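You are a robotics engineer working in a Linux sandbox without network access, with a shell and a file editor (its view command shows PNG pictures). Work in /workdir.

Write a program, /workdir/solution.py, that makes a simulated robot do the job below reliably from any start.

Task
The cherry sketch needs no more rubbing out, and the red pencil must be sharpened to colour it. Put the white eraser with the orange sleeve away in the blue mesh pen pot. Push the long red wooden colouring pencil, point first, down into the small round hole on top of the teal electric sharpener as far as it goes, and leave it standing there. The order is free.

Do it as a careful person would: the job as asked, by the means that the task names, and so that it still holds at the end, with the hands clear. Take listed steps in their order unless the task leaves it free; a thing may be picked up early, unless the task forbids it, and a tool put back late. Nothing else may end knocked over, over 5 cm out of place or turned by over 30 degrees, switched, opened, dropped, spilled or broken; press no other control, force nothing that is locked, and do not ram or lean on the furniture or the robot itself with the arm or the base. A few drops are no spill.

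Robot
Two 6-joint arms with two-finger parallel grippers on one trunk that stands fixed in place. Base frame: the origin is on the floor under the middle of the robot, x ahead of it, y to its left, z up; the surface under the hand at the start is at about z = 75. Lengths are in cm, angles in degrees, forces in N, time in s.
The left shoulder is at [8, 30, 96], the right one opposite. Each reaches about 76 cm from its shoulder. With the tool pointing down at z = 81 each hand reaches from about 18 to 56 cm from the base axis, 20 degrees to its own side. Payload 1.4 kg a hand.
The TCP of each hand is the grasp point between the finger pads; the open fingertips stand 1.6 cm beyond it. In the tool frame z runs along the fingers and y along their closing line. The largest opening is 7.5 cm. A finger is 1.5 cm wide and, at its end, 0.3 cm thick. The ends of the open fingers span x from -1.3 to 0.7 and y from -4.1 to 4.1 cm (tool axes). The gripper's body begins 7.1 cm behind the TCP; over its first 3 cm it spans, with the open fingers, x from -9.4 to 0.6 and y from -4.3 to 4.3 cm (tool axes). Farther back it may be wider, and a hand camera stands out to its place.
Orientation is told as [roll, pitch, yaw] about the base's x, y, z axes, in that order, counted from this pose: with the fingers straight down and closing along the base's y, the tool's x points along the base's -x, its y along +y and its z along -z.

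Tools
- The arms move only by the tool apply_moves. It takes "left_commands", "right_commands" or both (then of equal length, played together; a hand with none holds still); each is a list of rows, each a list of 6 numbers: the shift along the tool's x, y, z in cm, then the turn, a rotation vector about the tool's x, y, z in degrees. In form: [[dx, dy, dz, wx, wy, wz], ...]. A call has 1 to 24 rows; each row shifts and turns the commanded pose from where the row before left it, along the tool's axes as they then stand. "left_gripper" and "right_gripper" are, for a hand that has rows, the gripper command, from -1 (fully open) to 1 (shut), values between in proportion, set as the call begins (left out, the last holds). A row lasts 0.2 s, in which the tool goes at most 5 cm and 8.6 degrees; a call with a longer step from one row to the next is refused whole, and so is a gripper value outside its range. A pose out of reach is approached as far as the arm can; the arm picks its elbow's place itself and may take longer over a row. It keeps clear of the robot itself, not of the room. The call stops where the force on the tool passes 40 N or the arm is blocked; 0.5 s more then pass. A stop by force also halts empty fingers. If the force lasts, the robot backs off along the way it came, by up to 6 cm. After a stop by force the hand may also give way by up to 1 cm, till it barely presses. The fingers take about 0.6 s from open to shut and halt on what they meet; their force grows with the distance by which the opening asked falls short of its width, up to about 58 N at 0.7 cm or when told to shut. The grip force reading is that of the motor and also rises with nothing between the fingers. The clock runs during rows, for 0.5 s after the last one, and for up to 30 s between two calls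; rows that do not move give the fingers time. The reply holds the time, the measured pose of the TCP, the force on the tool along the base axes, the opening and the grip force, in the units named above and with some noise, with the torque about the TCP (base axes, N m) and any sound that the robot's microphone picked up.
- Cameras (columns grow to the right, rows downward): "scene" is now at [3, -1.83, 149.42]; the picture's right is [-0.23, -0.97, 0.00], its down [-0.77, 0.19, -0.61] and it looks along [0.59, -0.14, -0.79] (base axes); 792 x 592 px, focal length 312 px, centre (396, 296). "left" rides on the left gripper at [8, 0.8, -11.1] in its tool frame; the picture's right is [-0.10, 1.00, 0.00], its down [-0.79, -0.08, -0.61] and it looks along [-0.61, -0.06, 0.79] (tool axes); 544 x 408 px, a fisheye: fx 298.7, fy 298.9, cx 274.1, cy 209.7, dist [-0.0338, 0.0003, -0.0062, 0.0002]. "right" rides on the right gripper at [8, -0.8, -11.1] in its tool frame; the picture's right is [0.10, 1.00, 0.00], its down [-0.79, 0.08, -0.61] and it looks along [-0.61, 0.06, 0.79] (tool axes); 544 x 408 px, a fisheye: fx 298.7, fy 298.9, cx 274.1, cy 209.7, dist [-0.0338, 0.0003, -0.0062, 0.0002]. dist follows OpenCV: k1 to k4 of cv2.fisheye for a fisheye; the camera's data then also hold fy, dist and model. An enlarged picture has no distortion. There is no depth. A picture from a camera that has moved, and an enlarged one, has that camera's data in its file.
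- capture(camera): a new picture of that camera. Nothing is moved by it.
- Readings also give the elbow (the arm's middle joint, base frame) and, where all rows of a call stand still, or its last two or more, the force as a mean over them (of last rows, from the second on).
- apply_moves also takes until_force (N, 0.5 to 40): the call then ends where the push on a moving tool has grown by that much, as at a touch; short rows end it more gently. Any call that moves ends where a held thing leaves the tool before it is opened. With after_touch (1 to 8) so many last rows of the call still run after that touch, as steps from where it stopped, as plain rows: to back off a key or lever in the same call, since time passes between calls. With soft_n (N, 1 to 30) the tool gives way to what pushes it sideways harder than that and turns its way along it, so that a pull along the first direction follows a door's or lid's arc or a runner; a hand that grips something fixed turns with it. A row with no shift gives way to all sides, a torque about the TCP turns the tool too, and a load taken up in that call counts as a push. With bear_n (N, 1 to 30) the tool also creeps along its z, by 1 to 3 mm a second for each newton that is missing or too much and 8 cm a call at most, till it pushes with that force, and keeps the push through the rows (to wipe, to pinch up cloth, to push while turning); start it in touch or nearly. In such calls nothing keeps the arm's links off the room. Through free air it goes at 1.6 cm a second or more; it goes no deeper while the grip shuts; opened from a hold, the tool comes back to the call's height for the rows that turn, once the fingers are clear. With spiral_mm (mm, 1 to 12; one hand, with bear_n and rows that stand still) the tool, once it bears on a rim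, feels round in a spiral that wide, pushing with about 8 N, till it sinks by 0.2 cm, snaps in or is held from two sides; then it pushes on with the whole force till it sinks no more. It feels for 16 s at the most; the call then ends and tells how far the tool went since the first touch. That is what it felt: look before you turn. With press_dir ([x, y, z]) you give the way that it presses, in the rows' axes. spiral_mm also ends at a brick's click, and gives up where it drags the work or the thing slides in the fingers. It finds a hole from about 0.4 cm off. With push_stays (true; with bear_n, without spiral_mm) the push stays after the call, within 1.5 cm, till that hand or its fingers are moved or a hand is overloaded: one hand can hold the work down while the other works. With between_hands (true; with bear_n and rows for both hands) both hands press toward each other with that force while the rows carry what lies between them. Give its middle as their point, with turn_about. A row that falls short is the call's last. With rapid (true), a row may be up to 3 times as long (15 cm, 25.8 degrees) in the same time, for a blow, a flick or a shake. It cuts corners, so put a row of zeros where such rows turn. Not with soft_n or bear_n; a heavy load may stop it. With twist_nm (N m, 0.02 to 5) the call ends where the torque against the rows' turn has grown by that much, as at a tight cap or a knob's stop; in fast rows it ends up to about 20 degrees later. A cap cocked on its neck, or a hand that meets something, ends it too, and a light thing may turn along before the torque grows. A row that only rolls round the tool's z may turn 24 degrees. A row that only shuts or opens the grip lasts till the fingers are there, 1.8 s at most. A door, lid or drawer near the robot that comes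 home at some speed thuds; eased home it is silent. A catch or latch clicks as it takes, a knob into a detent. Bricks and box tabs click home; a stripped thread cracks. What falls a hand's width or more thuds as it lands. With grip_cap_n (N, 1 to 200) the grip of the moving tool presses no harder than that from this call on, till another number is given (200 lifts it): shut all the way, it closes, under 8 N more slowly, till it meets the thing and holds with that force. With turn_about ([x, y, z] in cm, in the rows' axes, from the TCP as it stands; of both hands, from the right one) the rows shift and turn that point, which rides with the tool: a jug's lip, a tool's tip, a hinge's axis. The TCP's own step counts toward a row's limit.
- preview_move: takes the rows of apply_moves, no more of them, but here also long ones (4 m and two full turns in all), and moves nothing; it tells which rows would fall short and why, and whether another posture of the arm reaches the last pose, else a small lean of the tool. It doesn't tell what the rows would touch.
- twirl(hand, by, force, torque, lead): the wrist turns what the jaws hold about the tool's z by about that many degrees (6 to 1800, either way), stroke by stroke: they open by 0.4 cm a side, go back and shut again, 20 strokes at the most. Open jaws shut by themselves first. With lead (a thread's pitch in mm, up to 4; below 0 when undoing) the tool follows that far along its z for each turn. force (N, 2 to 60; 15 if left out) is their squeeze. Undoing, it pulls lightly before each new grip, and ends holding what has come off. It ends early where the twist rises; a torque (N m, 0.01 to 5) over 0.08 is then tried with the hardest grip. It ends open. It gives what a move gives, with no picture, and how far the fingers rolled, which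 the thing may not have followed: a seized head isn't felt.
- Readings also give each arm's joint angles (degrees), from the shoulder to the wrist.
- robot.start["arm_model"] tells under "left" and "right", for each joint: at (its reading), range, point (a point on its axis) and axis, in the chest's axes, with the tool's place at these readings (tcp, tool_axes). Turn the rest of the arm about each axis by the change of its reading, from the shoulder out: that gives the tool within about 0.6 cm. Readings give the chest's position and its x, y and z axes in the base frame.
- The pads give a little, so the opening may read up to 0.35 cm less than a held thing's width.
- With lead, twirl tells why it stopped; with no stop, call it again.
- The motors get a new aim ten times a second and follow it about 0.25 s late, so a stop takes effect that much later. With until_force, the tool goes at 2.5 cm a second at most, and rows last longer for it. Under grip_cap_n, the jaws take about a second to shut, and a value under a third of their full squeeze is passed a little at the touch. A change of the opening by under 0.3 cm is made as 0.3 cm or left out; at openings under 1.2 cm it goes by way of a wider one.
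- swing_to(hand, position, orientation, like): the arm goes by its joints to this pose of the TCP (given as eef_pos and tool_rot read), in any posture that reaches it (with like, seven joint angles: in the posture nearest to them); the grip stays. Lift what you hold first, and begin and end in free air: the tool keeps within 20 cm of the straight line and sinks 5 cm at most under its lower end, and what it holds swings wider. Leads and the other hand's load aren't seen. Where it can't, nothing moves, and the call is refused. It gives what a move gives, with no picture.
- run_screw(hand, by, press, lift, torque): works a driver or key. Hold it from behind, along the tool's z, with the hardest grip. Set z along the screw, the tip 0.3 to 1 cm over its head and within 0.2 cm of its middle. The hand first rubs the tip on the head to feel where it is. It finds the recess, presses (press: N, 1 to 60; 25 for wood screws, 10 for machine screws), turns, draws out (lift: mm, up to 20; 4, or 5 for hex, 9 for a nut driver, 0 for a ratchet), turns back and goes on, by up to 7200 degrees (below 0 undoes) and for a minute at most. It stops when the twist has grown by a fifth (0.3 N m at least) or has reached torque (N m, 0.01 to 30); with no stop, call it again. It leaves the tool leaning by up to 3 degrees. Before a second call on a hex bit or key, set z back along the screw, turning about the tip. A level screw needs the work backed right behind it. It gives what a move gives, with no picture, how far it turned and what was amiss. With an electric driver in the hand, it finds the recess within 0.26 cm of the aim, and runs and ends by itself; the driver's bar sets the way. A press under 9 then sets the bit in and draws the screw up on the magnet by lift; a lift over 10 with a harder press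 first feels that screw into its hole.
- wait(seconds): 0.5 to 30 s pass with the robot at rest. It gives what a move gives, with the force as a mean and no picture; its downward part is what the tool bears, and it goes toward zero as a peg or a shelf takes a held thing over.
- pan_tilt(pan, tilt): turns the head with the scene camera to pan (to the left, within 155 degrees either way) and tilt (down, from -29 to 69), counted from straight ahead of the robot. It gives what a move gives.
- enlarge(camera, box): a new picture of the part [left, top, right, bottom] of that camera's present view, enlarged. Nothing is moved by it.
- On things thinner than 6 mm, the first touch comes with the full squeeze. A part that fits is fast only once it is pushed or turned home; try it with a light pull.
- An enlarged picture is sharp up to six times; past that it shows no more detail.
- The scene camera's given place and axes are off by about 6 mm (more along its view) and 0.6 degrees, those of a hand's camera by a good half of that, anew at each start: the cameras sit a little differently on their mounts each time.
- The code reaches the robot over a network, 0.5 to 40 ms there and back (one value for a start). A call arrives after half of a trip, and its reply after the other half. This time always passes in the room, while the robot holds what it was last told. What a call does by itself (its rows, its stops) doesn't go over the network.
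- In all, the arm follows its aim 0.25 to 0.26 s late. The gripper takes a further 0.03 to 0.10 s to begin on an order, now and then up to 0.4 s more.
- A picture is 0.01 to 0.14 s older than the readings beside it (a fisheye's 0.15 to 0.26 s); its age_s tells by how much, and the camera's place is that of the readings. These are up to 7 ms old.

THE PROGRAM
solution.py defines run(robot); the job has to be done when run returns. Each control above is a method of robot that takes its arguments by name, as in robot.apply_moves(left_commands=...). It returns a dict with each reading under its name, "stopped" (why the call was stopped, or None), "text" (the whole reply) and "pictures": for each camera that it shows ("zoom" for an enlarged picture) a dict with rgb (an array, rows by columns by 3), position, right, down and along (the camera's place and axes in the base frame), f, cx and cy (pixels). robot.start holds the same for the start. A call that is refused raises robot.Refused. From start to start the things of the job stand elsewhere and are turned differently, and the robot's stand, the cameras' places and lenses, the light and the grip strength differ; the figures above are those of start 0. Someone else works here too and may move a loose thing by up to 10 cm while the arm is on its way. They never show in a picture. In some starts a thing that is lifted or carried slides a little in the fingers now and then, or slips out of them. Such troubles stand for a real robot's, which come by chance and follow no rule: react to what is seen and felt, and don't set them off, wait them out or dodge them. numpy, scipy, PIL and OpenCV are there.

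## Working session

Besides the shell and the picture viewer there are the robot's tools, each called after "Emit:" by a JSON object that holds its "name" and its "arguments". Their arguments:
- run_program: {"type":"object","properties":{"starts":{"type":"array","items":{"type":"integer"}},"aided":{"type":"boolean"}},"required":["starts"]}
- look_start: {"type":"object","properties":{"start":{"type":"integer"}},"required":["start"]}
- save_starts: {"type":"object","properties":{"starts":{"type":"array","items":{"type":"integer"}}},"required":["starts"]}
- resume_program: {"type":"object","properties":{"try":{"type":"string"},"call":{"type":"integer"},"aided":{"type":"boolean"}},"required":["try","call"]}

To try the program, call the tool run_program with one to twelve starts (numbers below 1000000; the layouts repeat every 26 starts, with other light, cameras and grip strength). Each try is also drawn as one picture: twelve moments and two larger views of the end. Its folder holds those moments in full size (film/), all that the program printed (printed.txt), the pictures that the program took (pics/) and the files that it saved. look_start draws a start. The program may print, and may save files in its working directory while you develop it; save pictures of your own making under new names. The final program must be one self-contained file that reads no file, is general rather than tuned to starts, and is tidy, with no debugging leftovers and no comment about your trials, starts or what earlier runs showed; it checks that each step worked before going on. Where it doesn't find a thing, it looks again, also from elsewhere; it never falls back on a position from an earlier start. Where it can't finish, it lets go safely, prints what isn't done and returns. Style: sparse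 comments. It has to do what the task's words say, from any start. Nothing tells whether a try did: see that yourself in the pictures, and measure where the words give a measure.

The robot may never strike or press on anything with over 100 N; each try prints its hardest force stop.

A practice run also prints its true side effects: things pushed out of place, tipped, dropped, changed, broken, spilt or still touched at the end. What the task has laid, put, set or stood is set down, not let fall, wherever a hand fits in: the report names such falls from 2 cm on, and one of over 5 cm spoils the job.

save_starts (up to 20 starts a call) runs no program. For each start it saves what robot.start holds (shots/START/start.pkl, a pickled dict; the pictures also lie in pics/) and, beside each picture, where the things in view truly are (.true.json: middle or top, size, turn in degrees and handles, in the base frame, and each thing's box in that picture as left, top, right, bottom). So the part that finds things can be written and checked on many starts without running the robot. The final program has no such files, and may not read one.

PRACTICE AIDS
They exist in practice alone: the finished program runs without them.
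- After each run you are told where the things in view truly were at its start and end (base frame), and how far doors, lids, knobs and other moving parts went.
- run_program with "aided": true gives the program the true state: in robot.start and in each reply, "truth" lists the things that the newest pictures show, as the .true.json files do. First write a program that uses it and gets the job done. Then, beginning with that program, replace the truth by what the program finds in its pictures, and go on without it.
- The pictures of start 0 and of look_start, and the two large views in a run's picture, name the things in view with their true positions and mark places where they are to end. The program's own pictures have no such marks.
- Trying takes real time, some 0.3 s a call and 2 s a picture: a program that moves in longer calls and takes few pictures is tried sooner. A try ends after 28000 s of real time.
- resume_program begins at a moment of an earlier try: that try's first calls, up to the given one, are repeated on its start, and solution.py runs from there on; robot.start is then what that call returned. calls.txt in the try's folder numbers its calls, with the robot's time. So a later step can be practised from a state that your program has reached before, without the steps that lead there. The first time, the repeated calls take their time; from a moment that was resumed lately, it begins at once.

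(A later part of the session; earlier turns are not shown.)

```bash
cd /workdir && ls && cat build.sh && wc -l src/*.py && cat src/a_geom.py src/b_see.py
```

```text
build.sh
core0.py
dev.py
e1.py
e2.py
e3.py
eraser_cases.pkl
ho.py
hs.py
inject_test.py
kin.py
lg.sh
m.png
mont.py
mv.sh
ov.py
p1.py
p2.py
pics
pot_cases.pkl
reach.py
rep.py
runs
shots
sm.sh
solution.py
src
src_before_glare
start0
t1.py
t10.py
t11.py
t12.py
t13.py
t14.py
t15.py
t16.py
t17.py
t18.py
t19.py
t2.py
t20.py
t21.py
t22.py
t3.py
t30.py
t31.py
t32.py
t33.py
t34.py
t35.py
t36.py
t37.py
t38.py
t39.py
t4.py
t40.py
t5.py
t6.py
t7.py
t8.py
t9.py
tab.py
tips.py
unused.py
v
#!/bin/bash
cd /workdir
if [ "$1" = final ]; then cat src/a_geom.py src/b_see.py src/c_rig.py src/d_plan.py src/e_job.py | grep -v '#DBG' > solution.py
else cat src/a_geom.py src/b_see.py src/c_rig.py src/dbg.py src/d_plan.py src/e_job.py > solution.py; fi
python3 -c "import ast;ast.parse(open('solution.py').read())"; wc -l solution.py
  230 src/a_geom.py
  470 src/b_see.py
  249 src/c_rig.py
  240 src/d_plan.py
   27 src/dbg.py
  523 src/e_job.py
 1739 total
"""Puts the eraser in the pen pot and stands the red pencil in the sharpener.

Lengths are in cm. A pose is a pair (TCP position, matrix whose columns are the tool's axes).
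"""
from collections import namedtuple
from contextlib import suppress

import cv2
import numpy as np
from scipy.optimize import least_squares
from scipy.spatial import cKDTree
from scipy.spatial.distance import cdist
from scipy.spatial.transform import Rotation

SIDE = {"left": 1, "right": -1}
UP = np.array([0.0, 0.0, 1.0])
FLAT = np.array([1.0, 1.0, 0.0])
DESK = 75.0
FINGERTIP = np.array([0.0, 0.0, 1.6])
CAMERA_AXIS = np.array([-0.61, 0.0, 0.79])
FULL_OPENING = 7.5

PENCIL_LENGTH, PENCIL_CONE = 17.1, 1.7
PENCIL_SIZE = (PENCIL_LENGTH, 0.75, 0.75)
ERASER_SIZE, SLEEVE_LENGTH = (5.0, 2.1, 1.2), 3.2
ERASER_SIZES = [ERASER_SIZE, (5.0, 1.2, 2.1)]  # lying flat and on edge
POT_RADIUS, POT_RIM, POT_HEIGHT = 4.0, 0.4, 9.8
FUNNEL_RADIUS, SHARPENER_HEIGHT, BORE_DEPTH = 1.0, 11.8, 3.8
STANDING_LENGTH = PENCIL_LENGTH - BORE_DEPTH

# A pencil or an eraser; "along" runs toward the pencil's point or the eraser's bare end.
Bar = namedtuple("Bar", "centre along size down", defaults=[-UP])
Sharpener = namedtuple("Sharpener", "mouth facing")


class Trouble(Exception):
    """A step did not work and has to be tried anew."""


# ---------------------------------------------------------------- geometry

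def unit(v):
    v = np.asarray(v, float)
    return v / np.linalg.norm(v, axis=-1, keepdims=True)


def norm(v):
    return np.linalg.norm(v, axis=-1)


def heading(degrees):
    a = np.radians(degrees)
    return np.stack([np.cos(a), np.sin(a), np.zeros_like(a)], -1)


def turn(axis, degrees):
    return Rotation.from_rotvec(np.asarray(axis) * np.radians(degrees)[..., None]).as_matrix()


def turn_between(a, b):
    return Rotation.align_vectors([b], [a])[0].as_matrix()


def angle(a, b):
    return np.degrees(np.arccos(np.clip(np.sum(unit(a) * unit(b), -1), -1, 1)))


def turn_size(a, b):
    return np.degrees(Rotation.from_matrix(a.T @ b).magnitude())


def axes(x, z):
    x, z = np.broadcast_arrays(x, unit(z))
    x = unit(x - z * np.sum(x * z, -1, keepdims=True))
    return np.stack([x, np.cross(z, x), z], -1)


def leaning(camera_side, lean):
    """Tool axes with a level closing line, the fingers leaning away from the camera's side."""
    a = np.radians(lean)[..., None]
    return axes(camera_side * np.cos(a) - UP * np.sin(a), -UP * np.cos(a) - camera_side * np.sin(a))


def grid(*values):
    return [g.ravel() for g in np.meshgrid(*values, indexing="ij")]


def carried(axes_, vectors):
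    return np.einsum("...ij,...j->...i", axes_, vectors)


def placed(bar, p, r):
    return Bar(p + r @ bar.centre, r @ bar.along, bar.size, r @ bar.down)


def in_hand(bar, p, r):
    return placed(bar, -r.T @ p, r.T)


def pose_for(held, centre, along, down):
    """The tool pose that puts a held bar at the given place."""
    r = axes(down, along) @ axes(held.down, held.along).T
    return centre - r @ held.centre, r


def on_desk(bar):
    return bar._replace(centre=bar.centre * FLAT + UP * (DESK + bar.size[2] / 2))


def point_of(bar):
    return bar.centre + bar.along * bar.size[0] / 2


def bar_distance(points, bar):
    """How far the points lie from the bar's axis."""
    return segment_distance(points, point_of(bar), 2 * bar.centre - point_of(bar))


def segment_distance(points, a, b):
    share = np.clip((points - a) @ (b - a) / ((b - a) @ (b - a)), 0, 1)
    return norm(points - a - share[..., None] * (b - a))


# ---------------------------------------------------------------- arm model

X, Y, Z = np.eye(3)
JOINT_LOW = np.array([-145.0, -88, 2, -88, -88, -118])
JOINT_HIGH = np.array([145.0, 118, 175, 88, 88, 118])
UPPER_ARM, FOREARM, WRIST_LINK = 26.4, np.array([-6.0, 0, 24.5]), 7.4
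WRIST_TO_TCP = np.array([4.4, 0, 16.63])
LINK_RADII = np.array([6.0, 4.5, 4, 4, 4.5, 4, 4])
FINGER_BALLS = 64


def shoulder(hand):
    return np.array([6.0, 30.0 * SIDE[hand], 96.0])


def chain(hand, q):
    """The TCP pose at joint angles q, and the centres of balls that cover the arm's links."""
    r = turn(Z, q[..., 0])
    root = shoulder(hand) + 2 * r[..., 0]
    r = r @ turn(Y, q[..., 1])
    elbow = root + UPPER_ARM * r[..., 2]
    r = r @ turn(Y, q[..., 2])
    pitch = elbow + r @ FOREARM
    r = r @ turn(Y, q[..., 3])
    wrist = pitch + WRIST_LINK * r[..., 2]
    balls = [elbow + (pitch - elbow) * t for t in (0, 0.25, 0.5, 0.75, 1)] + [wrist, wrist - 6 * r[..., 0]]
    r = r @ turn(X, q[..., 4]) @ turn(Z, q[..., 5])
    return wrist + r @ WRIST_TO_TCP, r, np.stack(balls, -2)


def joints(hand, p, r):
    """Joint angles for poses, and the degrees to spare before a limit or the stretched elbow."""
    w = p - r @ WRIST_TO_TCP - shoulder(hand)
    yaw = np.degrees(np.arctan2(w[..., 1], w[..., 0]))
    m = turn(Z, -yaw) @ r
    pitch = (np.arctan2(m[..., 0, 2], m[..., 2, 2]) + 1) % (2 * np.pi) - 1
    out = np.hypot(w[..., 0], w[..., 1]) - 2 - WRIST_LINK * np.sin(pitch)
    high = w[..., 2] - WRIST_LINK * np.cos(pitch)
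    fore = norm(FOREARM)
    cos = (out ** 2 + high ** 2 - UPPER_ARM ** 2 - fore ** 2) / (2 * UPPER_ARM * fore)
    bend = np.arccos(np.clip(cos, -1, 1))
    lift = np.arctan2(out, high) - np.arctan2(fore * np.sin(bend), UPPER_ARM + fore * np.cos(bend))
    elbow = bend + np.arctan2(-FOREARM[0], FOREARM[2])
    rest = [lift, elbow, pitch - lift - elbow, -np.arcsin(np.clip(m[..., 1, 2], -1, 1)),
            np.arctan2(m[..., 1, 0], m[..., 1, 1])]
    q = np.stack([yaw, *np.degrees(rest)], -1)
    bend = np.maximum(np.degrees(bend), 1e-3)
    wrist_pitch = JOINT_HIGH[3] - np.abs(q[..., 3]) - np.minimum(400 / bend, 14)
    spare = np.minimum(q - JOINT_LOW, JOINT_HIGH - q).min(-1)
    return q, np.minimum.reduce([spare, wrist_pitch, 78 - np.abs(q[..., 4]), 0.6 * (bend - 18)])


def camera_place(hand):
    return np.array([8.0, 0.8 * SIDE[hand], -11.1])


def hand_balls(hand, opening):
    """Rows of x, y, z and radius in the tool frame. The first FINGER_BALLS rows are the fingers."""
    balls = []
    for depth in (0.2, 1, 2, 3, 4, 5, 6, 7.5):
        radius = min(0.15 + 0.025 * depth + 0.02 * depth ** 2, 1.35)
        back = -0.7 - 0.85 * depth if depth < 7 else -9.4
        balls += [[x, side * (opening / 2 + radius), FINGERTIP[2] - depth, radius]
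                  for x in np.linspace(0.6 - radius, back + radius, 4) for side in (-1, 1)]
    balls += [[x, y, -8.6, 1.8] for x in (-8, -4.4, -0.8) for y in (-3, 0, 3)]
    balls += [[-4.4, 0, z, 3.2] for z in (-11.5, -14.5)]
    balls += [[x, 0.4 * SIDE[hand], -12.2, 0.8] for x in (0, 2, 4, 6)]
    return np.array(balls + [[8.5, 0.8 * SIDE[hand], -11.8, 1.5]])


def bar_balls(bar):
    radius = max(bar.size[1:]) / 2 + 0.05
    steps = np.linspace(-1, 1, int(bar.size[0])) * (bar.size[0] / 2 - 0.7 * radius)
    return np.c_[bar.centre + np.outer(steps, bar.along), np.full(len(steps), radius)]


def tool_balls(hand, p, r, opening, held=None):
    """Centres and radii of the balls of hand and load in the base frame."""
    balls = hand_balls(hand, opening)
    if held:
        balls = np.vstack([balls, bar_balls(held)])
    return p[..., None, :] + balls[:, :3] @ np.swapaxes(r, -1, -2), balls[:, 3]


def arm_balls(hand, q, opening, held=None):
    p, r, links = chain(hand, q)
    centres, radii = tool_balls(hand, p, r, opening, held)
    return np.concatenate([centres, links], -2), np.concatenate([radii, LINK_RADII])


def ball_gap(a, b):
    return (cdist(a[0], b[0]) - a[1][:, None] - b[1]).min()


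def sight_gap(eye, targets, centres, radii):
    """How far the balls keep from the lines of sight."""
    return np.min([(segment_distance(centres, eye, target) - radii).min(-1) for target in targets], 0)


def outside(*excess):
    """Distance to a solid, given how far a point lies beyond each of its faces."""
    e = np.stack(excess, -1)
    return norm(np.maximum(e, 0)) + np.minimum(e.max(-1), 0)


def drum_distance(points, centre, radius, height):
    return outside(norm((points - centre) * FLAT) - radius, points[..., 2] - DESK - height)


# ---------------------------------------------------------------- seeing

Shaft = namedtuple("Shaft", "ends width seen wood")
PAINTED_LENGTH = PENCIL_LENGTH - PENCIL_CONE
FINGER_OUTLINE = np.array([[-2.88, 0, -1.72], [-0.7, 0, 1.28], [0.7, 0, 1.28],
                           [0.7, 0.23, 1.28], [0.7, 0.55, -0.72], [0.7, 1.25, -2.72]])


def camera_axes(picture):
    return np.array([picture["right"], picture["down"], picture["along"]])


def reposed(picture, position, spin=np.eye(3)):
    """The picture with its camera turned and put elsewhere."""
    return dict(picture, position=position, **{k: spin @ picture[k] for k in ("right", "down", "along")})


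def project(picture, points):
    d = (points - picture["position"]) @ camera_axes(picture).T
    if picture.get("model") == "fisheye":
        off = np.maximum(np.hypot(d[..., 0], d[..., 1]), 1e-9)
        t = np.arctan2(off, d[..., 2])
        scale = t * np.polyval([*picture["dist"][::-1], 1], t * t) / off
    else:
        scale = 1 / np.maximum(d[..., 2], 1e-3)
    focal = np.array([picture["f"], picture.get("fy", picture["f"])])
    return d[..., :2] * scale[..., None] * focal + [picture["cx"] - 0.5, picture["cy"] - 0.5]


def sample(picture, image, points):
    """The values of an image of this picture where the points appear; zero outside it."""
    uv = np.clip(project(picture, points), -9, 9999).astype(np.float32)
    flat = uv if uv.ndim == 3 else uv[None]
    values = cv2.remap(image, flat[..., 0], flat[..., 1], cv2.INTER_LINEAR)
    return values if uv.ndim == 3 else values[0]


def disc(diameter):
    size = 2 * int(diameter / 2) + 1
    return cv2.getStructuringElement(cv2.MORPH_ELLIPSE, (size, size))


def opened(mask, diameter):
    return cv2.morphologyEx(mask.astype(np.uint8), cv2.MORPH_OPEN, disc(diameter)) > 0


def closed(mask, diameter):
    return cv2.morphologyEx(mask.astype(np.uint8), cv2.MORPH_CLOSE, disc(diameter)) > 0


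def pixels_per_cm(picture, point):
    return picture["f"] / norm(point - picture["position"])


def ring(centre, radius, count=72):
    return centre + radius * heading(np.arange(count) * 360.0 / count)


class Colours:
    """Masks of the colours that matter in an RGB image."""

    def __init__(self, rgb):
        smooth = cv2.GaussianBlur(rgb.astype(np.float32) / 255, (0, 0), 0.8)
        hue, sat, val = cv2.split(cv2.cvtColor(smooth, cv2.COLOR_RGB2HSV))
        hue[hue > 300] -= 360

        def tint(low, high, least_sat, least_val):
            return (hue > low) & (hue < high) & (sat > least_sat) & (val > least_val)

        self.red = tint(-14, 16, 0.42, 0.13)
        self.pink = tint(-14, 14, 0.15, 0.55)
        self.orange = tint(11, 37, 0.5, 0.22) | tint(11, 35, 0.25, 0.6)
        self.wood = tint(12, 44, 0.2, 0.25) & (sat < 0.68)
        self.yellow = tint(38, 66, 0.68, 0.2) | tint(50, 66, 0.3, 0.95)
        self.teal = tint(140, 207, 0.26, 0.1)
        self.blue = tint(208, 250, 0.36, 0.12)
        self.white = (sat < 0.3) & (val > 0.42)
        self.dark = val < 0.22
        desk = tint(40, 66, 0.3, 0.3)
        self.pale = (sat < 0.58 * (np.median(sat[desk]) if desk.any() else 0.8)) & (val > 0.25) & ~self.teal
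        self.burnt = (smooth[..., 0] > 0.97) & (smooth[..., 1] > 0.7)
        self.brightness = val


class Plan(Colours):
    """A picture redrawn to scale on a plane; columns run along e1 and rows along e2."""

    def __init__(self, picture, centre, half, cell, e1=X, e2=Y):
        self.picture, self.centre, self.cell, self.e1, self.e2 = picture, centre, cell, e1, e2
        self.u, self.v = (np.arange(-int(h / cell), int(h / cell) + 1) * cell for h in half)
        self.points = self.place(*np.meshgrid(self.u, self.v))
        super().__init__(sample(picture, picture["rgb"], self.points))

    def place(self, u, v):
        return self.centre + np.multiply.outer(u, self.e1) + np.multiply.outer(v, self.e2)

    def pattern(self, rule, reach):
        """A filter kernel that holds rule(distance from its middle), scaled to sum to one."""
        steps = np.arange(-int(reach / self.cell), int(reach / self.cell) + 1) * self.cell
        kernel = rule(np.hypot(*np.meshgrid(steps, steps))).astype(np.float32)
        return kernel / kernel.sum()

    def share(self, mask, inner, outer):
        """For each cell, the share of the mask between two distances from it."""
        kernel = self.pattern(lambda r: (r >= inner) & (r <= outer), outer)
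        return cv2.filter2D(mask.astype(np.float32), -1, kernel, borderType=cv2.BORDER_CONSTANT)

    def on_desk(self, point):
        """Whether a point of a level plan lies well within the outline of the yellow desk top."""
        top = self.points[opened(self.yellow, 1.5 / self.cell)][:, :2].astype(np.float32)
        return len(top) > 2 and cv2.pointPolygonTest(cv2.convexHull(top), point[:2].tolist(), True) > 1

    def peaks(self, score, least, apart, most=4):
        score, found = score.copy(), []
        while len(found) < most and score.max() > least:
            found.append(self.points[np.unravel_index(score.argmax(), score.shape)])
            score[norm(self.points - found[-1]) < apart] = -1
        return found


def climb(score, start, steps, rounds=5):
    """Pattern search for the highest score, halving the steps each round."""
    best, steps = np.array(start, float), np.array(steps, float)
    top = score(best)
    for _ in range(rounds):
        for _ in range(12):
            tries = [best + sign * step for step in np.diag(steps) for sign in (1, -1)]
            scores = [score(t) for t in tries]
            if max(scores) <= top:
                break
            best, top = tries[int(np.argmax(scores))], max(scores)
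        steps /= 2
    return best, top


def camera_error(mount, opening):
    """How far a hand's camera sits from its given place, judged by the outlines of the fingertips."""
    corners = FINGER_OUTLINE + Y * opening / 2
    edge = np.vstack([np.linspace(a, b, 12) for a, b in zip(corners, corners[1:])])
< truncated lines 451-502 >
...beyond = Plan(picture, end + 0.65 * outward, (0.4, 0.15), 0.05, outward, across)
        wood.append(beyond.wood.mean() - 0.5 * (beyond.yellow | beyond.white).mean())
    order = np.argsort(wood)[::-1]
    straight = np.abs(line[0] + line[1] * strip.u[good] - middles) < 0.12
    return Shaft(ends[order], np.median(widths[good]), straight.sum() * strip.cell, np.array(wood)[order])


def find_shafts(plan, directions=np.arange(180.0)):
    """Thin red bands in a plan, the longest first. The end that shows more bare wood comes first."""
    red = red_paint(plan)
    rows, columns = np.nonzero(red & ~opened(red, 1.15 / plan.cell))
    uv = np.stack([plan.u[columns], plan.v[rows]], -1)[::max(1, len(rows) // 6000)]
    normals = heading(directions + 90)[:, :2]
    profile = np.r_[[-0.5] * 5, [0.0] * 2, [1.0] * 7, [0.0] * 2, [-0.5] * 5]
    shafts = []
    for _ in range(5):
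        if len(uv) < 20:
            break
        offsets = uv @ normals.T
        bins = np.round((offsets - offsets.min()) / 0.1).astype(int) + 10
        votes = np.array([np.convolve(np.bincount(b, minlength=bins.max() + 11), profile, "same") for b in bins.T])
        k, peak = np.unravel_index(votes.argmax(), votes.shape)
        near = np.abs(bins[:, k] - peak)
        if not (near <= 3).any():
            break
        middle = np.median(uv[near <= 3] @ [normals[k, 1], -normals[k, 0]])
        across = normals[k, 0] * plan.e1 + normals[k, 1] * plan.e2
        along = normals[k, 1] * plan.e1 - normals[k, 0] * plan.e2
        centre = plan.centre + across * (offsets.min() + (peak - 10) * 0.1) + along * middle
        shaft = trace_shaft(plan.picture, centre, along, across)
        if shaft:
            shafts.append(shaft)
        uv = uv[near > 6]
    return sorted(shafts, key=lambda s: -s.seen)


def pencil_of(shaft):
    forward = unit(shaft.ends[0] - shaft.ends[1])
    return Bar(shaft.ends[0] + (PENCIL_CONE - PENCIL_LENGTH / 2) * forward, forward, PENCIL_SIZE)


def box_corners(centre, along, size):
    signs = np.array(grid(*[(-0.5, 0.5)] * 3)).T
    return centre + (signs * size) @ np.array([along, np.cross(UP, along), UP])


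def outline(picture, corners, origin, shape):
    """The share of each pixel of a crop that a convex solid covers."""
    uv = project(picture, corners) - origin
    hull = cv2.convexHull(np.round((uv - 0.7 * unit(uv - uv.mean(0) + 1e-6)) * 16).astype(np.int32))
    return cv2.fillConvexPoly(np.zeros(shape, np.uint8), hull, 255, cv2.LINE_AA, 4) / np.float32(255)


def eraser_spots(plan, expected=False):
    """Places in a plan where an orange patch of about the sleeve's size lies, the likeliest first.

    Where the eraser is expected in the plan's middle, white patches count as well.
    """
    orange = closed(plan.orange, 0.7 / plan.cell) & (plan.orange | ~plan.red)
    spots = []
    for mask in (orange, orange | plan.pale)[:1 + expected]:
        count, labels = cv2.connectedComponents(opened(mask, 0.6 / plan.cell).astype(np.uint8))
        areas = np.bincount(labels.ravel()) * plan.cell ** 2
        kept = sorted((k for k in range(1, count) if 2 < areas[k] < 60), key=lambda k: abs(np.log(areas[k] / 10)))
        found = [plan.points[labels == k].mean(0) for k in kept]
        spots += sorted(found, key=lambda spot: expected and norm(spot - plan.centre))
    return spots


def fit_eraser(picture, spot, sizes, height_doubt):
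    """Fits the eraser's shape to the patch at spot. Returns it with the quality of the match.

    The sleeve's top may mirror a lamp and look white, or be so bright that it looks yellow.
    """
    density = pixels_per_cm(picture, spot)
    shrink = min(1.0, 20 / density)
    rgb = cv2.resize(picture["rgb"], None, fx=shrink, fy=shrink, interpolation=cv2.INTER_AREA)
    picture = dict(picture, **{k: picture[k] * shrink for k in ("f", "fy", "cx", "cy") if k in picture})
    density *= shrink
    reach = int(5.5 * density)
    origin = project(picture, spot).round() - reach
    shape = (2 * reach + 1,) * 2
    colours = Colours(cv2.warpAffine(rgb, np.float32([[1, 0, -origin[0]], [0, 1, -origin[1]]]), shape))
    lettered = closed(colours.orange, 0.5 * density) & (colours.orange | ~colours.red)
    patches = cv2.connectedComponents(opened(lettered, 0.25 * density).astype(np.uint8))[1]
    middle = slice(reach - int(1.2 * density), reach + int(1.2 * density))
    orange = (np.isin(patches, patches[middle, middle]) & (patches > 0)).astype(np.float32)
    known = 1 - cv2.dilate(opened(colours.dark, 0.3 * density).astype(np.float32), disc(3))
    pale = colours.pale * (1 - orange) * known
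    other = known * (1 - orange) - pale
    orange *= known
    mirror, burnt = pale * (colours.brightness > 0.6), other * colours.burnt
    moves = axes(UP, spot - picture["position"]).T

    def place(k, size):
        return spot + UP * (size[2] - ERASER_SIZE[2]) / 2 + k[:3] @ moves, heading(k[3])

    def match(k, size):
        sleeve, along = place(k, size)
        corners = box_corners(sleeve, along, (SLEEVE_LENGTH, *size[1:]))
        bare = box_corners(sleeve + along * size[0] / 2, along, (size[0] - SLEEVE_LENGTH, *size[1:]))
        wider = box_corners(sleeve + along * (size[0] - SLEEVE_LENGTH) / 2, along, np.add(size, 0.6))
        cover, top, end, halo = (outline(picture, c, origin, shape) for c in (corners, corners[1::2], bare, wider))
        halo -= np.maximum(cover, end)
        if (picture["position"] - sleeve) @ along > SLEEVE_LENGTH / 2:
            cover *= 1 - end
        else:
            end *= 1 - cover
        hit, glare = np.vdot(cover, orange), np.vdot(top, mirror)
        right = hit + 0.5 * (glare + np.vdot(end, pale))
        wrong = orange.sum() - hit + np.vdot(cover + 0.5 * end, other) - 0.9 * np.vdot(top * cover, burnt)
        wrong += 0.5 * (np.vdot(cover + halo, pale) - glare)
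        return right / (right + wrong + 1) - 0.02 * ((sleeve[2] - DESK - size[2] / 2) / height_doubt) ** 2

    starts = [(np.array([0, 0, 0, yaw]), size) for size in sizes for yaw in np.arange(0, 360, 20.0)]
    fits = [(*climb(lambda k: match(k, size), k, (0.4, 0.4, 0.8, 8), 1), size) for k, size in starts]
    fits = [(*climb(lambda k: match(k, size), k, (0.2, 0.2, 0.6, 4), 4), size)
            for k, _, size in sorted(fits, key=lambda f: -f[1])[:4]]
    k, quality, size = max(fits, key=lambda f: f[1] + 0.03 * (f[2] == ERASER_SIZE))
    sleeve, along = place(k, size)
    return Bar(sleeve + along * (size[0] - SLEEVE_LENGTH) / 2, along, size), quality


def eraser_slip(picture, eraser):
    """How far the held eraser has slid between the pads, judged by the outline of its end that faces the camera."""
    forward = eraser.along * np.sign((picture["position"] - eraser.centre) @ eraser.along)
    frame = np.array([forward, np.cross(eraser.down, forward), eraser.down])
    steps = np.linspace(-0.8, 0.8, 10)
    edge = np.vstack([X + Z + np.outer(steps, Y), X + Y + np.outer(steps, Z), X - Y + np.outer(steps, Z)])
    edge = eraser.centre + (edge * (np.array(eraser.size) - [0, 0.06, 0.06]) / 2) @ frame
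    outward = 0.1 * np.repeat([Z, Y, -Y], len(steps), 0) @ frame
    slide, sink = grid(np.arange(-2.0, 2.05, 0.1), np.arange(-1.0, 1.05, 0.07))
    slips = np.outer(slide, forward) + np.outer(sink, eraser.down)
    colours = Colours(picture["rgb"])
    layers = np.dstack([np.log(cv2.GaussianBlur(picture["rgb"].astype(np.float32), (0, 0), 1.5) + 20),
                        colours.orange | colours.pale]).astype(np.float32)
    inner, outer = (sample(picture, layers, slips[:, None] + edge + sign * outward) for sign in (-1, 1))
    contrast = np.minimum(norm((inner - outer)[..., :3]) / 0.5, 1)
    score = (inner[..., 3] * (contrast - 0.25 * outer[..., 3])).mean(-1) - 0.03 * slide ** 2 - 0.15 * (sink - 0.3) ** 2
    return slips[score.argmax()] * (score.max() > max(0.55, score[norm(slips) < 0.6].max() + 0.1))


def cord_in(plan):
    """The points of a plan of the desk that belong to long, thin, black things."""
    black = (plan.brightness < 0.5 * np.median(plan.brightness[plan.yellow])) & ~(plan.red | plan.teal | plan.blue)
    thin = closed(black & ~opened(black, 1.4 / plan.cell), 0.6 / plan.cell)
    count, labels = cv2.connectedComponents(thin.astype(np.uint8))
    no_shadow = plan.share(plan.red | plan.orange, 0, 1.0) < 0.02
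    long = np.bincount(labels[no_shadow], minlength=count) * plan.cell ** 2 > 2
    return plan.points[thin & long[labels]] * FLAT + UP * (DESK + 0.3)


def orange_in_pot(picture, pot):
    """The area of orange that shows on the floor of the pot."""
    floor = Plan(picture, pot * FLAT + UP * (DESK + 1.5), (5.5, 5.5), 0.04)
    orange = opened(closed(floor.orange, 0.4 / floor.cell), 0.3 / floor.cell)
    if not orange.any() or norm(np.median(floor.points[orange], 0) - floor.centre) > POT_RADIUS - 0.4:
        return 0.0
    return orange.sum() * floor.cell ** 2


def find_pot(picture, centre, half, height_doubt=0.2):
    """The middle of the pot's rim near centre, or None."""
    level = centre * FLAT + UP * (DESK + POT_HEIGHT - 0.3)
    density, rim = pixels_per_cm(picture, level), POT_RADIUS - 0.15
    rgb = cv2.GaussianBlur(picture["rgb"].astype(np.float32), (0, 0), 0.6)
    blueness = np.clip((rgb[..., 2] - rgb[..., :2].max(-1)) / (rgb[..., 2] + 20), -0.06, 0.2)
    solid = opened(blueness > 0.15, 1.6 * density).astype(np.float32)
    bands = np.maximum(cv2.morphologyEx(blueness, cv2.MORPH_TOPHAT, disc(1.6 * density)) / 0.26, 0.6 * solid)
    bands = cv2.GaussianBlur(cv2.dilate(bands, disc(0.15 * density)), (0, 0), max(0.12 * density, 0.6))
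    spots = []
    for rise in np.array([0, 1.8, 3.6, -1.8] if height_doubt > 0.5 else [0]) * height_doubt:
        plan = Plan(picture, level + rise * UP, half, 0.12)
        flat = sample(picture, bands, plan.points)
        rough = plan.share(flat, rim - 0.3, rim + 0.3)
        rough -= 0.4 * (plan.share(flat, rim + 0.9, rim + 1.3) + plan.share(flat, rim - 1.6, rim - 1.1))
        spots += plan.peaks(rough, 0.08, 1.5, most=2 if rise else 6)
    best, best_score = None, 0.7
    for spot in spots:
        moves = axes(UP, spot - picture["position"]).T

        def share(image, k, radius, depth=0.0):
            tilt = Rotation.from_rotvec([k[3], k[4], 0], degrees=True).as_matrix()
            return sample(picture, image, spot + k[:3] @ moves + ring(-depth * UP, radius, 120) @ tilt.T).mean()

        def unlikely(k):
            return 0.015 * ((spot + k[:3] @ moves - level)[2] ** 2 + (k[3] ** 2 + k[4] ** 2) / 64) / height_doubt ** 2

        k, _ = climb(lambda k: share(bands, k, rim) + 0.3 * share(solid, k, 3.6, POT_HEIGHT - 0.7) - unlikely(k),
                     np.zeros(5), (0.3, 0.3, 0.5, 4, 4))
        on_rim = share(bands, k, rim) - share(bands, k, rim + 1.1) - unlikely(k)
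        score = on_rim + 0.5 * share(solid, k, 3.0, POT_HEIGHT - 0.7)
        if on_rim > 0.25 and score > best_score:
            best, best_score = spot + k[:3] @ moves + 0.3 * UP, score
    return best


def find_mouth(picture, centre, half):
    """The middle of the funnel, a round island in the teal, on the level of the sharpener's top; or None."""
    plan = Plan(picture, centre * FLAT + UP * (DESK + SHARPENER_HEIGHT), half, 0.1)
    score = plan.share(plan.teal, 1.2, 1.6) - plan.share(plan.teal, 0, 0.8) - plan.share(plan.yellow, 0, 0.8)
    for spot in plan.peaks(score, 0.45, 2.0):
        for _ in range(2):
            edge = funnel_edge(picture, spot)
            if len(edge) < 24:
                break
            fit = least_squares(lambda k: norm(edge[:, :2] - k[:2]) - k[2], [*spot[:2], FUNNEL_RADIUS],
                                loss="cauchy", f_scale=0.05)
            spot = np.r_[fit.x[:2], spot[2]]
        else:
            round_edge = (np.abs(fit.fun) < 0.15).sum() > max(22, 0.7 * len(edge))
            around = Colours(sample(picture, picture["rgb"], np.array([ring(spot, r) for r in (1.5, 1.7, 1.9)])))
            if round_edge and abs(fit.x[2] / FUNNEL_RADIUS - 1) < 0.25 and around.teal.mean() > 0.6:
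                return spot
    return None


def funnel_edge(picture, spot):
    """Points at which the teal begins, going outward from spot."""
    radii = np.arange(0.4, 1.7, 0.02)
    spokes = heading(np.arange(0, 360, 5.0))
    rgb = sample(picture, picture["rgb"], spot + radii[:, None, None] * spokes)
    colours = Colours(rgb)
    teal = cv2.blur(colours.teal.astype(np.float32), (1, 7))
    first = (teal > 0.5).argmax(0)
    found = (teal > 0.95).any(0) & (first > 0) & ~colours.red[radii > 0.85].any(0)
    return (spot + radii[first, None] * spokes)[found]


def centred_on_funnel(picture, mouth, tilt_doubt):
    """The picture with its camera placed so that the funnel in it lies level at mouth; or None."""
    across = unit(np.cross(UP, mouth - picture["position"]))
    for pitch in np.array([0, -0.8, 0.8, -1.6, 1.6]) * tilt_doubt:
        pitched = reposed(picture, picture["position"], turn(across, pitch))
        spot = find_mouth(pitched, mouth, (8, 8))
        if spot is not None:
            break
    else:
        return None
    picture = pitched
    rays = funnel_edge(picture, spot) - picture["position"]

    def camera(k):
        spin = Rotation.from_rotvec([k[3], k[4], 0], degrees=True).as_matrix()
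        return mouth + k[:3] + spin @ (picture["position"] - spot) * k[5], spin

    def misses(k):
        eye, spin = camera(k)
        turned = rays @ spin.T
        hits = eye + turned * (mouth[2] - eye[2]) / turned[:, 2:]
        unlikely = [k[2], *(0.04 * k[3:5] / tilt_doubt), 4 * (k[5] - 1) / tilt_doubt ** 2]
        return np.r_[norm(hits - mouth) - FUNNEL_RADIUS, unlikely]

    return reposed(picture, *camera(least_squares(misses, [0, 0, 0, 0, 0, 1.0], loss="soft_l1", f_scale=0.04).x))


def upright_shaft(picture, mouth):
    """The red shaft that rises over the mouth, its lower end first; or None."""
    across = unit(np.cross(UP, mouth - picture["position"]))
    plan = Plan(picture, mouth + 7.5 * UP, (7.5, 8), 0.06, UP, across)
    for shaft in find_shafts(plan, np.arange(-40.0, 41)):
        order = np.argsort(shaft.ends[:, 2])
        if shaft.seen > 3 and 0.45 < shaft.width < 1.2 and norm(shaft.ends[order[0]] - mouth) < 12:
            return shaft._replace(ends=shaft.ends[order], wood=shaft.wood[order])
    return None


def fit_sharpener(picture, mouth):
    """The way the sharpener faces, from its teal outline."""
    shape = picture["rgb"].shape[:2]
    teal = closed(Colours(picture["rgb"]).teal, pixels_per_cm(picture, mouth)).astype(np.float32)
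    turret = outline(picture, np.vstack([ring(mouth - UP * 0.5, 2.6), ring(mouth - UP * 3, 3.0)]), 0, shape)

    def overlap(facing):
        body = box_corners(mouth * FLAT - 1.8 * facing + UP * (DESK + 4.4), facing, (11, 8.4, 8.2))
        return (np.maximum(outline(picture, body, 0, shape), turret) * (teal - 0.5)).sum()

    return Sharpener(mouth, max(heading(np.arange(0, 360, 5.0)), key=overlap))
```

```bash
cd /workdir && sed -n 130,200p src/b_see.py; cat src/c_rig.py
```

```text
            scores = [score(t) for t in tries]
            if max(scores) <= top:
                break
            best, top = tries[int(np.argmax(scores))], max(scores)
        steps /= 2
    return best, top


def camera_error(mount, opening):
    """How far a hand's camera sits from its given place, judged by the outlines of the fingertips."""
    corners = FINGER_OUTLINE + Y * opening / 2
    edge = np.vstack([np.linspace(a, b, 12) for a, b in zip(corners, corners[1:])])
    outward = 0.07 * np.repeat([-Y, -Y, X, Y, Y], 12, 0)
    outer, inner = (np.vstack([points, points * [1, -1, 1]]) for points in (edge + outward, edge - outward))
    light = np.log(cv2.GaussianBlur(mount["rgb"].max(-1).astype(np.float32), (0, 0), 0.8) + 20)
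    moves = axes(X, FINGERTIP - mount["position"]).T

    def contrast(k):
        return np.minimum(sample(mount, light, outer - k @ moves) - sample(mount, light, inner - k @ moves), 0.6).mean()

    steps = np.linspace(-0.9, 0.9, 13)
    k, best = climb(contrast, max(zip(*grid(steps, steps, (-0.7, 0, 0.7))), key=contrast), (0.1, 0.1, 0.3))
    return k @ moves if best > 0.25 else np.zeros(3)


def red_paint(plan):
    """The red in a plan, with the streaks that glare turns pink or white."""
    red = closed(plan.red | plan.pink & ~opened(plan.white, 0.9 / plan.cell), 0.25 / plan.cell)
    return red | closed(red, 0.55 / plan.cell) & plan.white


def trace_shaft(picture, centre, along, across):
    """Follows a thin red band from near centre and returns its ends, or None."""
    for _ in range(3):
        strip = Plan(picture, centre, (19, 1.4), 0.05, along, across)
        red = red_paint(strip)
        core = red[np.abs(strip.v) < 0.26].mean(0) > 0.5
        columns = np.nonzero(core)[0]
        if len(columns) < 30:
            return None
        runs = np.split(columns, np.nonzero(np.diff(columns) > 1)[0] + 1)
        runs = [run for run in runs if len(run) > 9]
        chains = [np.concatenate(runs[i:j + 1]) for i in range(len(runs)) for j in range(i, len(runs))
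                  if (runs[j][-1] - runs[i][0]) * strip.cell < PAINTED_LENGTH + 2.5 or i == j]
        if not chains:
            return None
        labels = np.cumsum(np.diff(red, axis=0, prepend=False), axis=0) * red
        band = (labels == labels[np.abs(strip.v) < 0.26].max(0)) & red
        widths = band.sum(0) * strip.cell
        thin = (widths > 0.37) & (widths < 1.1)
        columns = max(chains, key=lambda c: thin[c].sum() - 0.15 * (c[-1] - c[0]))
        good = columns[thin[columns]]
        if len(good) < 30:
            return None
        middles = (band[:, good] * strip.v[:, None]).sum(0) / band[:, good].sum(0)
        line = least_squares(lambda k: k[0] + k[1] * strip.u[good] - middles, [0.0, 0.0],
                             loss="cauchy", f_scale=0.04).x
        ends = strip.place(strip.u[columns[[0, -1]]], line[0] + line[1] * strip.u[columns[[0, -1]]])
        normal = np.cross(along, across)
        centre, along = ends.mean(0), unit(ends[1] - ends[0])
        across = np.cross(normal, along)
    wood = []
    for end, outward in ((ends[0], -along), (ends[1], along)):
        beyond = Plan(picture, end + 0.65 * outward, (0.4, 0.15), 0.05, outward, across)
        wood.append(beyond.wood.mean() - 0.5 * (beyond.yellow | beyond.white).mean())
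    order = np.argsort(wood)[::-1]
    straight = np.abs(line[0] + line[1] * strip.u[good] - middles) < 0.12
    return Shaft(ends[order], np.median(widths[good]), straight.sum() * strip.cell, np.array(wood)[order])


def find_shafts(plan, directions=np.arange(180.0)):


# ---------------------------------------------------------------- moving

EMPTY_GRIP = 0.15


class Room:
    """What is known to stand and lie on the desk."""

    def __init__(self):
        self.pot = None
        self.sharpener = None
        self.pencil_stands = False
        self.clutter = self.cord = np.empty((0, 3))
        self.blind_views = []  # directions of view in which a thing failed to show
        self.eye = None
        self.front = None

    @property
    def middle(self):
        """A place on the desk that both arms reach, away from its edge."""
        return np.array([np.clip(self.front + 11, 46, 52), -2.0, DESK])

    def shift(self, by):
        self.clutter, self.cord = self.clutter + by, self.cord + by
        if self.pot is not None:
            self.pot = self.pot + by
        if self.sharpener:
            self.sharpener = self.sharpener._replace(mouth=self.sharpener.mouth + by)

    def gaps(self, centres, radii, without=None):
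        """The distance of each ball from the nearest standing thing."""
        gap = np.full(centres.shape[:-1], 50.0)
        if self.pot is not None and without != "pot":
            gap = np.minimum(gap, drum_distance(centres, self.pot, POT_RADIUS, POT_HEIGHT))
        if self.sharpener:
            mouth, facing = self.sharpener
            along, across = (centres - mouth) @ facing, np.abs((centres - mouth) @ np.cross(UP, facing))
            body = outside(np.abs(along + 1.8) - 5.5, across - 4.2, centres[..., 2] - DESK - 8.6)
            tray = outside(np.abs(along - 4) - 1.5, across - 2, centres[..., 2] - DESK - 4.6)
            gap = np.minimum.reduce([gap, body, tray, drum_distance(centres, mouth, 3.0, SHARPENER_HEIGHT)])
            if self.pencil_stands:
                gap = np.minimum(gap, drum_distance(centres, mouth, 1.5, SHARPENER_HEIGHT + STANDING_LENGTH))
        return gap - radii

    def clutter_without(self, bar):
        return self.clutter[bar_distance(self.clutter, bar) > max(bar.size[1:]) / 2 + 1.0]

    def clutter_gaps(self, centres, radii, apart_from=None):
        """The distance of each ball from the low things on the desk."""
        cells = self.clutter_without(apart_from) if apart_from else self.clutter
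        return cKDTree(cells).query(centres, distance_upper_bound=8)[0] - radii - 0.5

    def cord_near(self, bar, within):
        return self.cord[bar_distance(self.cord, bar) < within]

    def cord_gaps(self, bar, p, r, opening):
        """For poses at a bar, how far the cord keeps from the space that the closing fingers sweep."""
        x, y, z = np.moveaxis((self.cord_near(bar, 7) - p[:, None]) @ r, -1, 0)
        depth = FINGERTIP[2] - z
        gaps = outside(x - 0.7, -0.76 * (x + 0.7 + 0.85 * depth), np.abs(y) - opening / 2 - 0.4, -depth)
        return gaps.min(-1, initial=9)


class Arm:
    """One arm: its readings, the pose last commanded, and moves that keep clear of the room."""

    def __init__(self, robot, readings, room, name):
        self.robot, self.readings, self.room, self.name = robot, readings, room, name
        self.aim = self.pose
        self.opening = FULL_OPENING
        self.shut = False
        self.held = None
        self.partner = None
        self.failed_grasps = []
        self.sag = 0.0  # how much lower than read the fingers are, as felt on the desk

    @property
    def pose(self):
        rot = Rotation.from_euler("xyz", self.readings[self.name + "_tool_rot"], degrees=True)
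        return np.array(self.readings[self.name + "_eef_pos"]), rot.as_matrix() @ np.diag([-1.0, 1, -1])

    @property
    def height(self):
        return self.pose[0][2]

    @property
    def lag(self):
        return self.height - self.aim[0][2]

    @property
    def width(self):
        return self.readings[self.name + "_gripper_width"]

    def balls(self, q=None):
        q = joints(self.name, *self.pose)[0] if q is None else q
        return arm_balls(self.name, q, self.opening, self.held)

    def play(self, poses, **options):
        """Sends the arm through the poses."""
        for first in range(0, len(poses), 24):
            chunk = poses[first:first + 24]
            rows = [[*(r0.T @ (p - p0)), *Rotation.from_matrix(r0.T @ r).as_rotvec(degrees=True)]
                    for (p0, r0), (p, r) in zip([self.aim, *chunk], chunk)]
            reply = self.robot.apply_moves(**{self.name + "_commands": np.round(rows, 4).tolist()}, **options)
            self.readings.update(reply)
            self.aim = chunk[-1]
            trace(self, reply, options)  #DBG
            fell_short = reply["stopped"] or "out of reach" in reply["text"]
            if fell_short:
                self.relax()
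            if self.held and self.width < EMPTY_GRIP:
                raise Trouble("the %s hand has lost what it held" % self.name)
            if fell_short:
                if norm(self.pose[0] - poses[-1][0]) > 2.0:
                    raise Trouble("the %s arm did not get where it was sent" % self.name)
                return

    def relax(self):
        """Makes the pose that the arm is in its commanded pose."""
        self.aim = self.pose
        position, orientation, like = (self.readings[self.name + k] for k in ("_eef_pos", "_tool_rot", "_joint angles"))
        with suppress(self.robot.Refused):
            self.readings.update(self.robot.swing_to(hand=self.name, position=position, orientation=orientation,
                                                     like=like))
            log('   relax', self.name, self.pose[0] - self.aim[0])  #DBG

    def slide(self, p, r=None, step=1.5):
        """Moves the commanded pose along a straight line, as far as the joints allow, and lets the arm come to rest."""
        p0, r0 = self.aim
        spin = Rotation.from_matrix(r0.T @ (r0 if r is None else r)).as_rotvec()
        shares = np.linspace(0, 1, 41)
        spare = joints(self.name, p0 + np.outer(shares, p - p0),
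                       r0 @ Rotation.from_rotvec(np.outer(shares, spin)).as_matrix())[1]
        share = shares[np.minimum.accumulate(spare) > min(-3.0, spare[0] - 0.3)][-1]
        if share < 1: log('   slide clipped', share, spare[0])  #DBG
        count = int(share * max(norm(p - p0) / step, np.degrees(norm(spin)) / 4)) + 1
        shares = [*(share * np.arange(1, count + 1) / count), share]
        self.play([(p0 + (p - p0) * t, r0 @ Rotation.from_rotvec(spin * t).as_matrix()) for t in shares])

    def shift(self, by, step=1.5):
        self.slide(self.aim[0] + by, step=step)

    def settle(self, p, within, tries=4):
        """Brings the measured pose to p, against the sag and friction of the joints."""
        for _ in range(tries):
            miss = p - self.pose[0]
            if norm(miss * [1, 1, 0.4]) < within:
                return
            lead = self.aim[0] + miss - p
            self.slide(p + lead * min(1.0, 2.2 / max(norm(lead), 1e-6)))

    def lower(self, expected, doubt, wary=0.0):
        """Goes straight down until the hand is held up, with care from doubt + wary above the expected height on.

        Returns how far above the expected height the hand stopped.
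        """
        line, free_lag = self.pose[0], 0.5
        for _ in range(20):
            before = self.height
            if before < expected - doubt - 0.5:
                break
            step = np.clip(before - expected - wary - 0.8, 0.7, 1.6)
            free = self.lag < free_lag + 0.4
            self.shift(0.6 * free * (line - self.pose[0]) * FLAT - UP * step, 0.6)
            press = 1.1 if self.height < expected + doubt + wary else 1.8
            if before - self.height > 0.7 * step:
                free_lag = max(0.5, self.lag)
            elif before - self.height < 0.25 and self.lag > free_lag + press or self.lag > 4:
                break
        self.shift(UP * max(0.0, self.lag - free_lag - 0.3))
        log('   lower: off', round(self.height - expected, 2))  #DBG
        return self.height - expected

    def feel_in(self):
        """Pushes the held pencil down while feeling round for the way in."""
        rows, down = {self.name + "_commands": [[0.0] * 6] * 3}, (-self.aim[1][2]).round(3).tolist()
        self.readings.update(self.robot.apply_moves(**rows, bear_n=10, spiral_mm=6, press_dir=down))
        trace(self, self.readings, {})  #DBG
        self.relax()

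    def grip(self, opening):
        self.held, self.shut = None, opening == 0
        self.play([self.aim] * 4, **{self.name + "_gripper": float(1 - 2 * opening / FULL_OPENING)})
        self.opening = max(opening, self.width)

    def clearance(self, q):
        """For each row of joint angles, the least distance to desk, standing things and other arm."""
        centres, radii = self.balls(q)
        gap = np.minimum(self.room.gaps(centres, radii), centres[..., 2] - radii - DESK).min(-1)
        other = self.partner.balls()
        return np.minimum(gap, [ball_gap((c, radii), other) for c in centres])

    def route(self, start, goal):
        """A clear chain of joint angles from start to goal."""
        def filled(stops):
            counts = [int(np.abs(b - a).max() / 3) + 2 for a, b in zip(stops, stops[1:])]
            return np.vstack([np.linspace(a, b, n) for a, b, n in zip(stops, stops[1:], counts)])

        def raised(q, height):
            p, r, _ = chain(self.name, q)
            higher, spare = joints(self.name, p + UP * height, r)
            return higher if spare > 0 else q - [0, 1.2 * height, 0, 0, 0, 0]

        heights = sorted(((a, b) for a in (0, 4, 8, 13, 20) for b in (0, 4, 8, 13, 20)), key=sum)
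        options = [[start, raised(start, a), raised(goal, b), goal] for a, b in heights]
        rng = np.random.default_rng(0)
        for _ in range(120):
            middle = raised((start + goal) / 2, 10) + rng.normal(0, 18, 6)
            middle = np.clip(middle, JOINT_LOW + [10, 10, 45, 18, 18, 10], JOINT_HIGH - 18)
            options.append([start, raised(start, rng.uniform(0, 10)), middle, raised(goal, rng.uniform(0, 10)), goal])
        ends = self.clearance(np.array([start, goal]))
        best, best_excess = None, -3.0
        for stops in options:
            path = filled(stops)
            tcp = chain(self.name, path)[0]
            needed = np.minimum.reduce([np.full(len(path), 3.5), ends[0] - 0.3 + 0.2 * norm(tcp - tcp[0]),
                                        ends[1] - 0.3 + 0.2 * norm(tcp - tcp[-1])])
            gap = self.clearance(path)
            excess = (gap - needed).min()
            if excess >= 0:
                return path
            if excess > best_excess and gap.min() > min(1.5, ends.min() - 0.3):
                best, best_excess = path, excess
        if best is None:
            raise Trouble("no clear way for the %s arm" % self.name)
        return best

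    def travel(self, p, r):
        """Goes to a pose by a clear way, starting and ending gently."""
        path = self.route(joints(self.name, *self.aim)[0], joints(self.name, p, r)[0])
        tcp, tool, _ = chain(self.name, path)
        spins = Rotation.from_matrix(np.swapaxes(tool[:-1], 1, 2) @ tool[1:]).magnitude()
        pace = 0.75 if self.held else 1.0
        effort = np.r_[0, np.cumsum(np.maximum(norm(np.diff(tcp, axis=0)) / 4, np.degrees(spins) / 7) / pace + 1e-6)]
        count = int(effort[-1]) + 3
        speed = np.minimum(1, (np.minimum(np.arange(count), np.arange(count)[::-1]) + 0.5) / 2)
        marks = effort[-1] * np.cumsum(speed) / speed.sum()
        tcp, tool, _ = chain(self.name, np.stack([np.interp(marks, effort, column) for column in path.T], -1))
        self.play([*zip(tcp, tool), (tcp[-1], tool[-1])])

    def park(self):
        """Takes the arm aside, out of the scene camera's view of the desk."""
        p, r, _ = chain(self.name, np.array([28.0 * SIDE[self.name], 8, 105, 47, 0, 0]))
        if norm(p - self.aim[0]) > 1:
            self.travel(p, r)
        if norm(self.pose[0] - self.aim[0]) > 2:
            self.relax()
```

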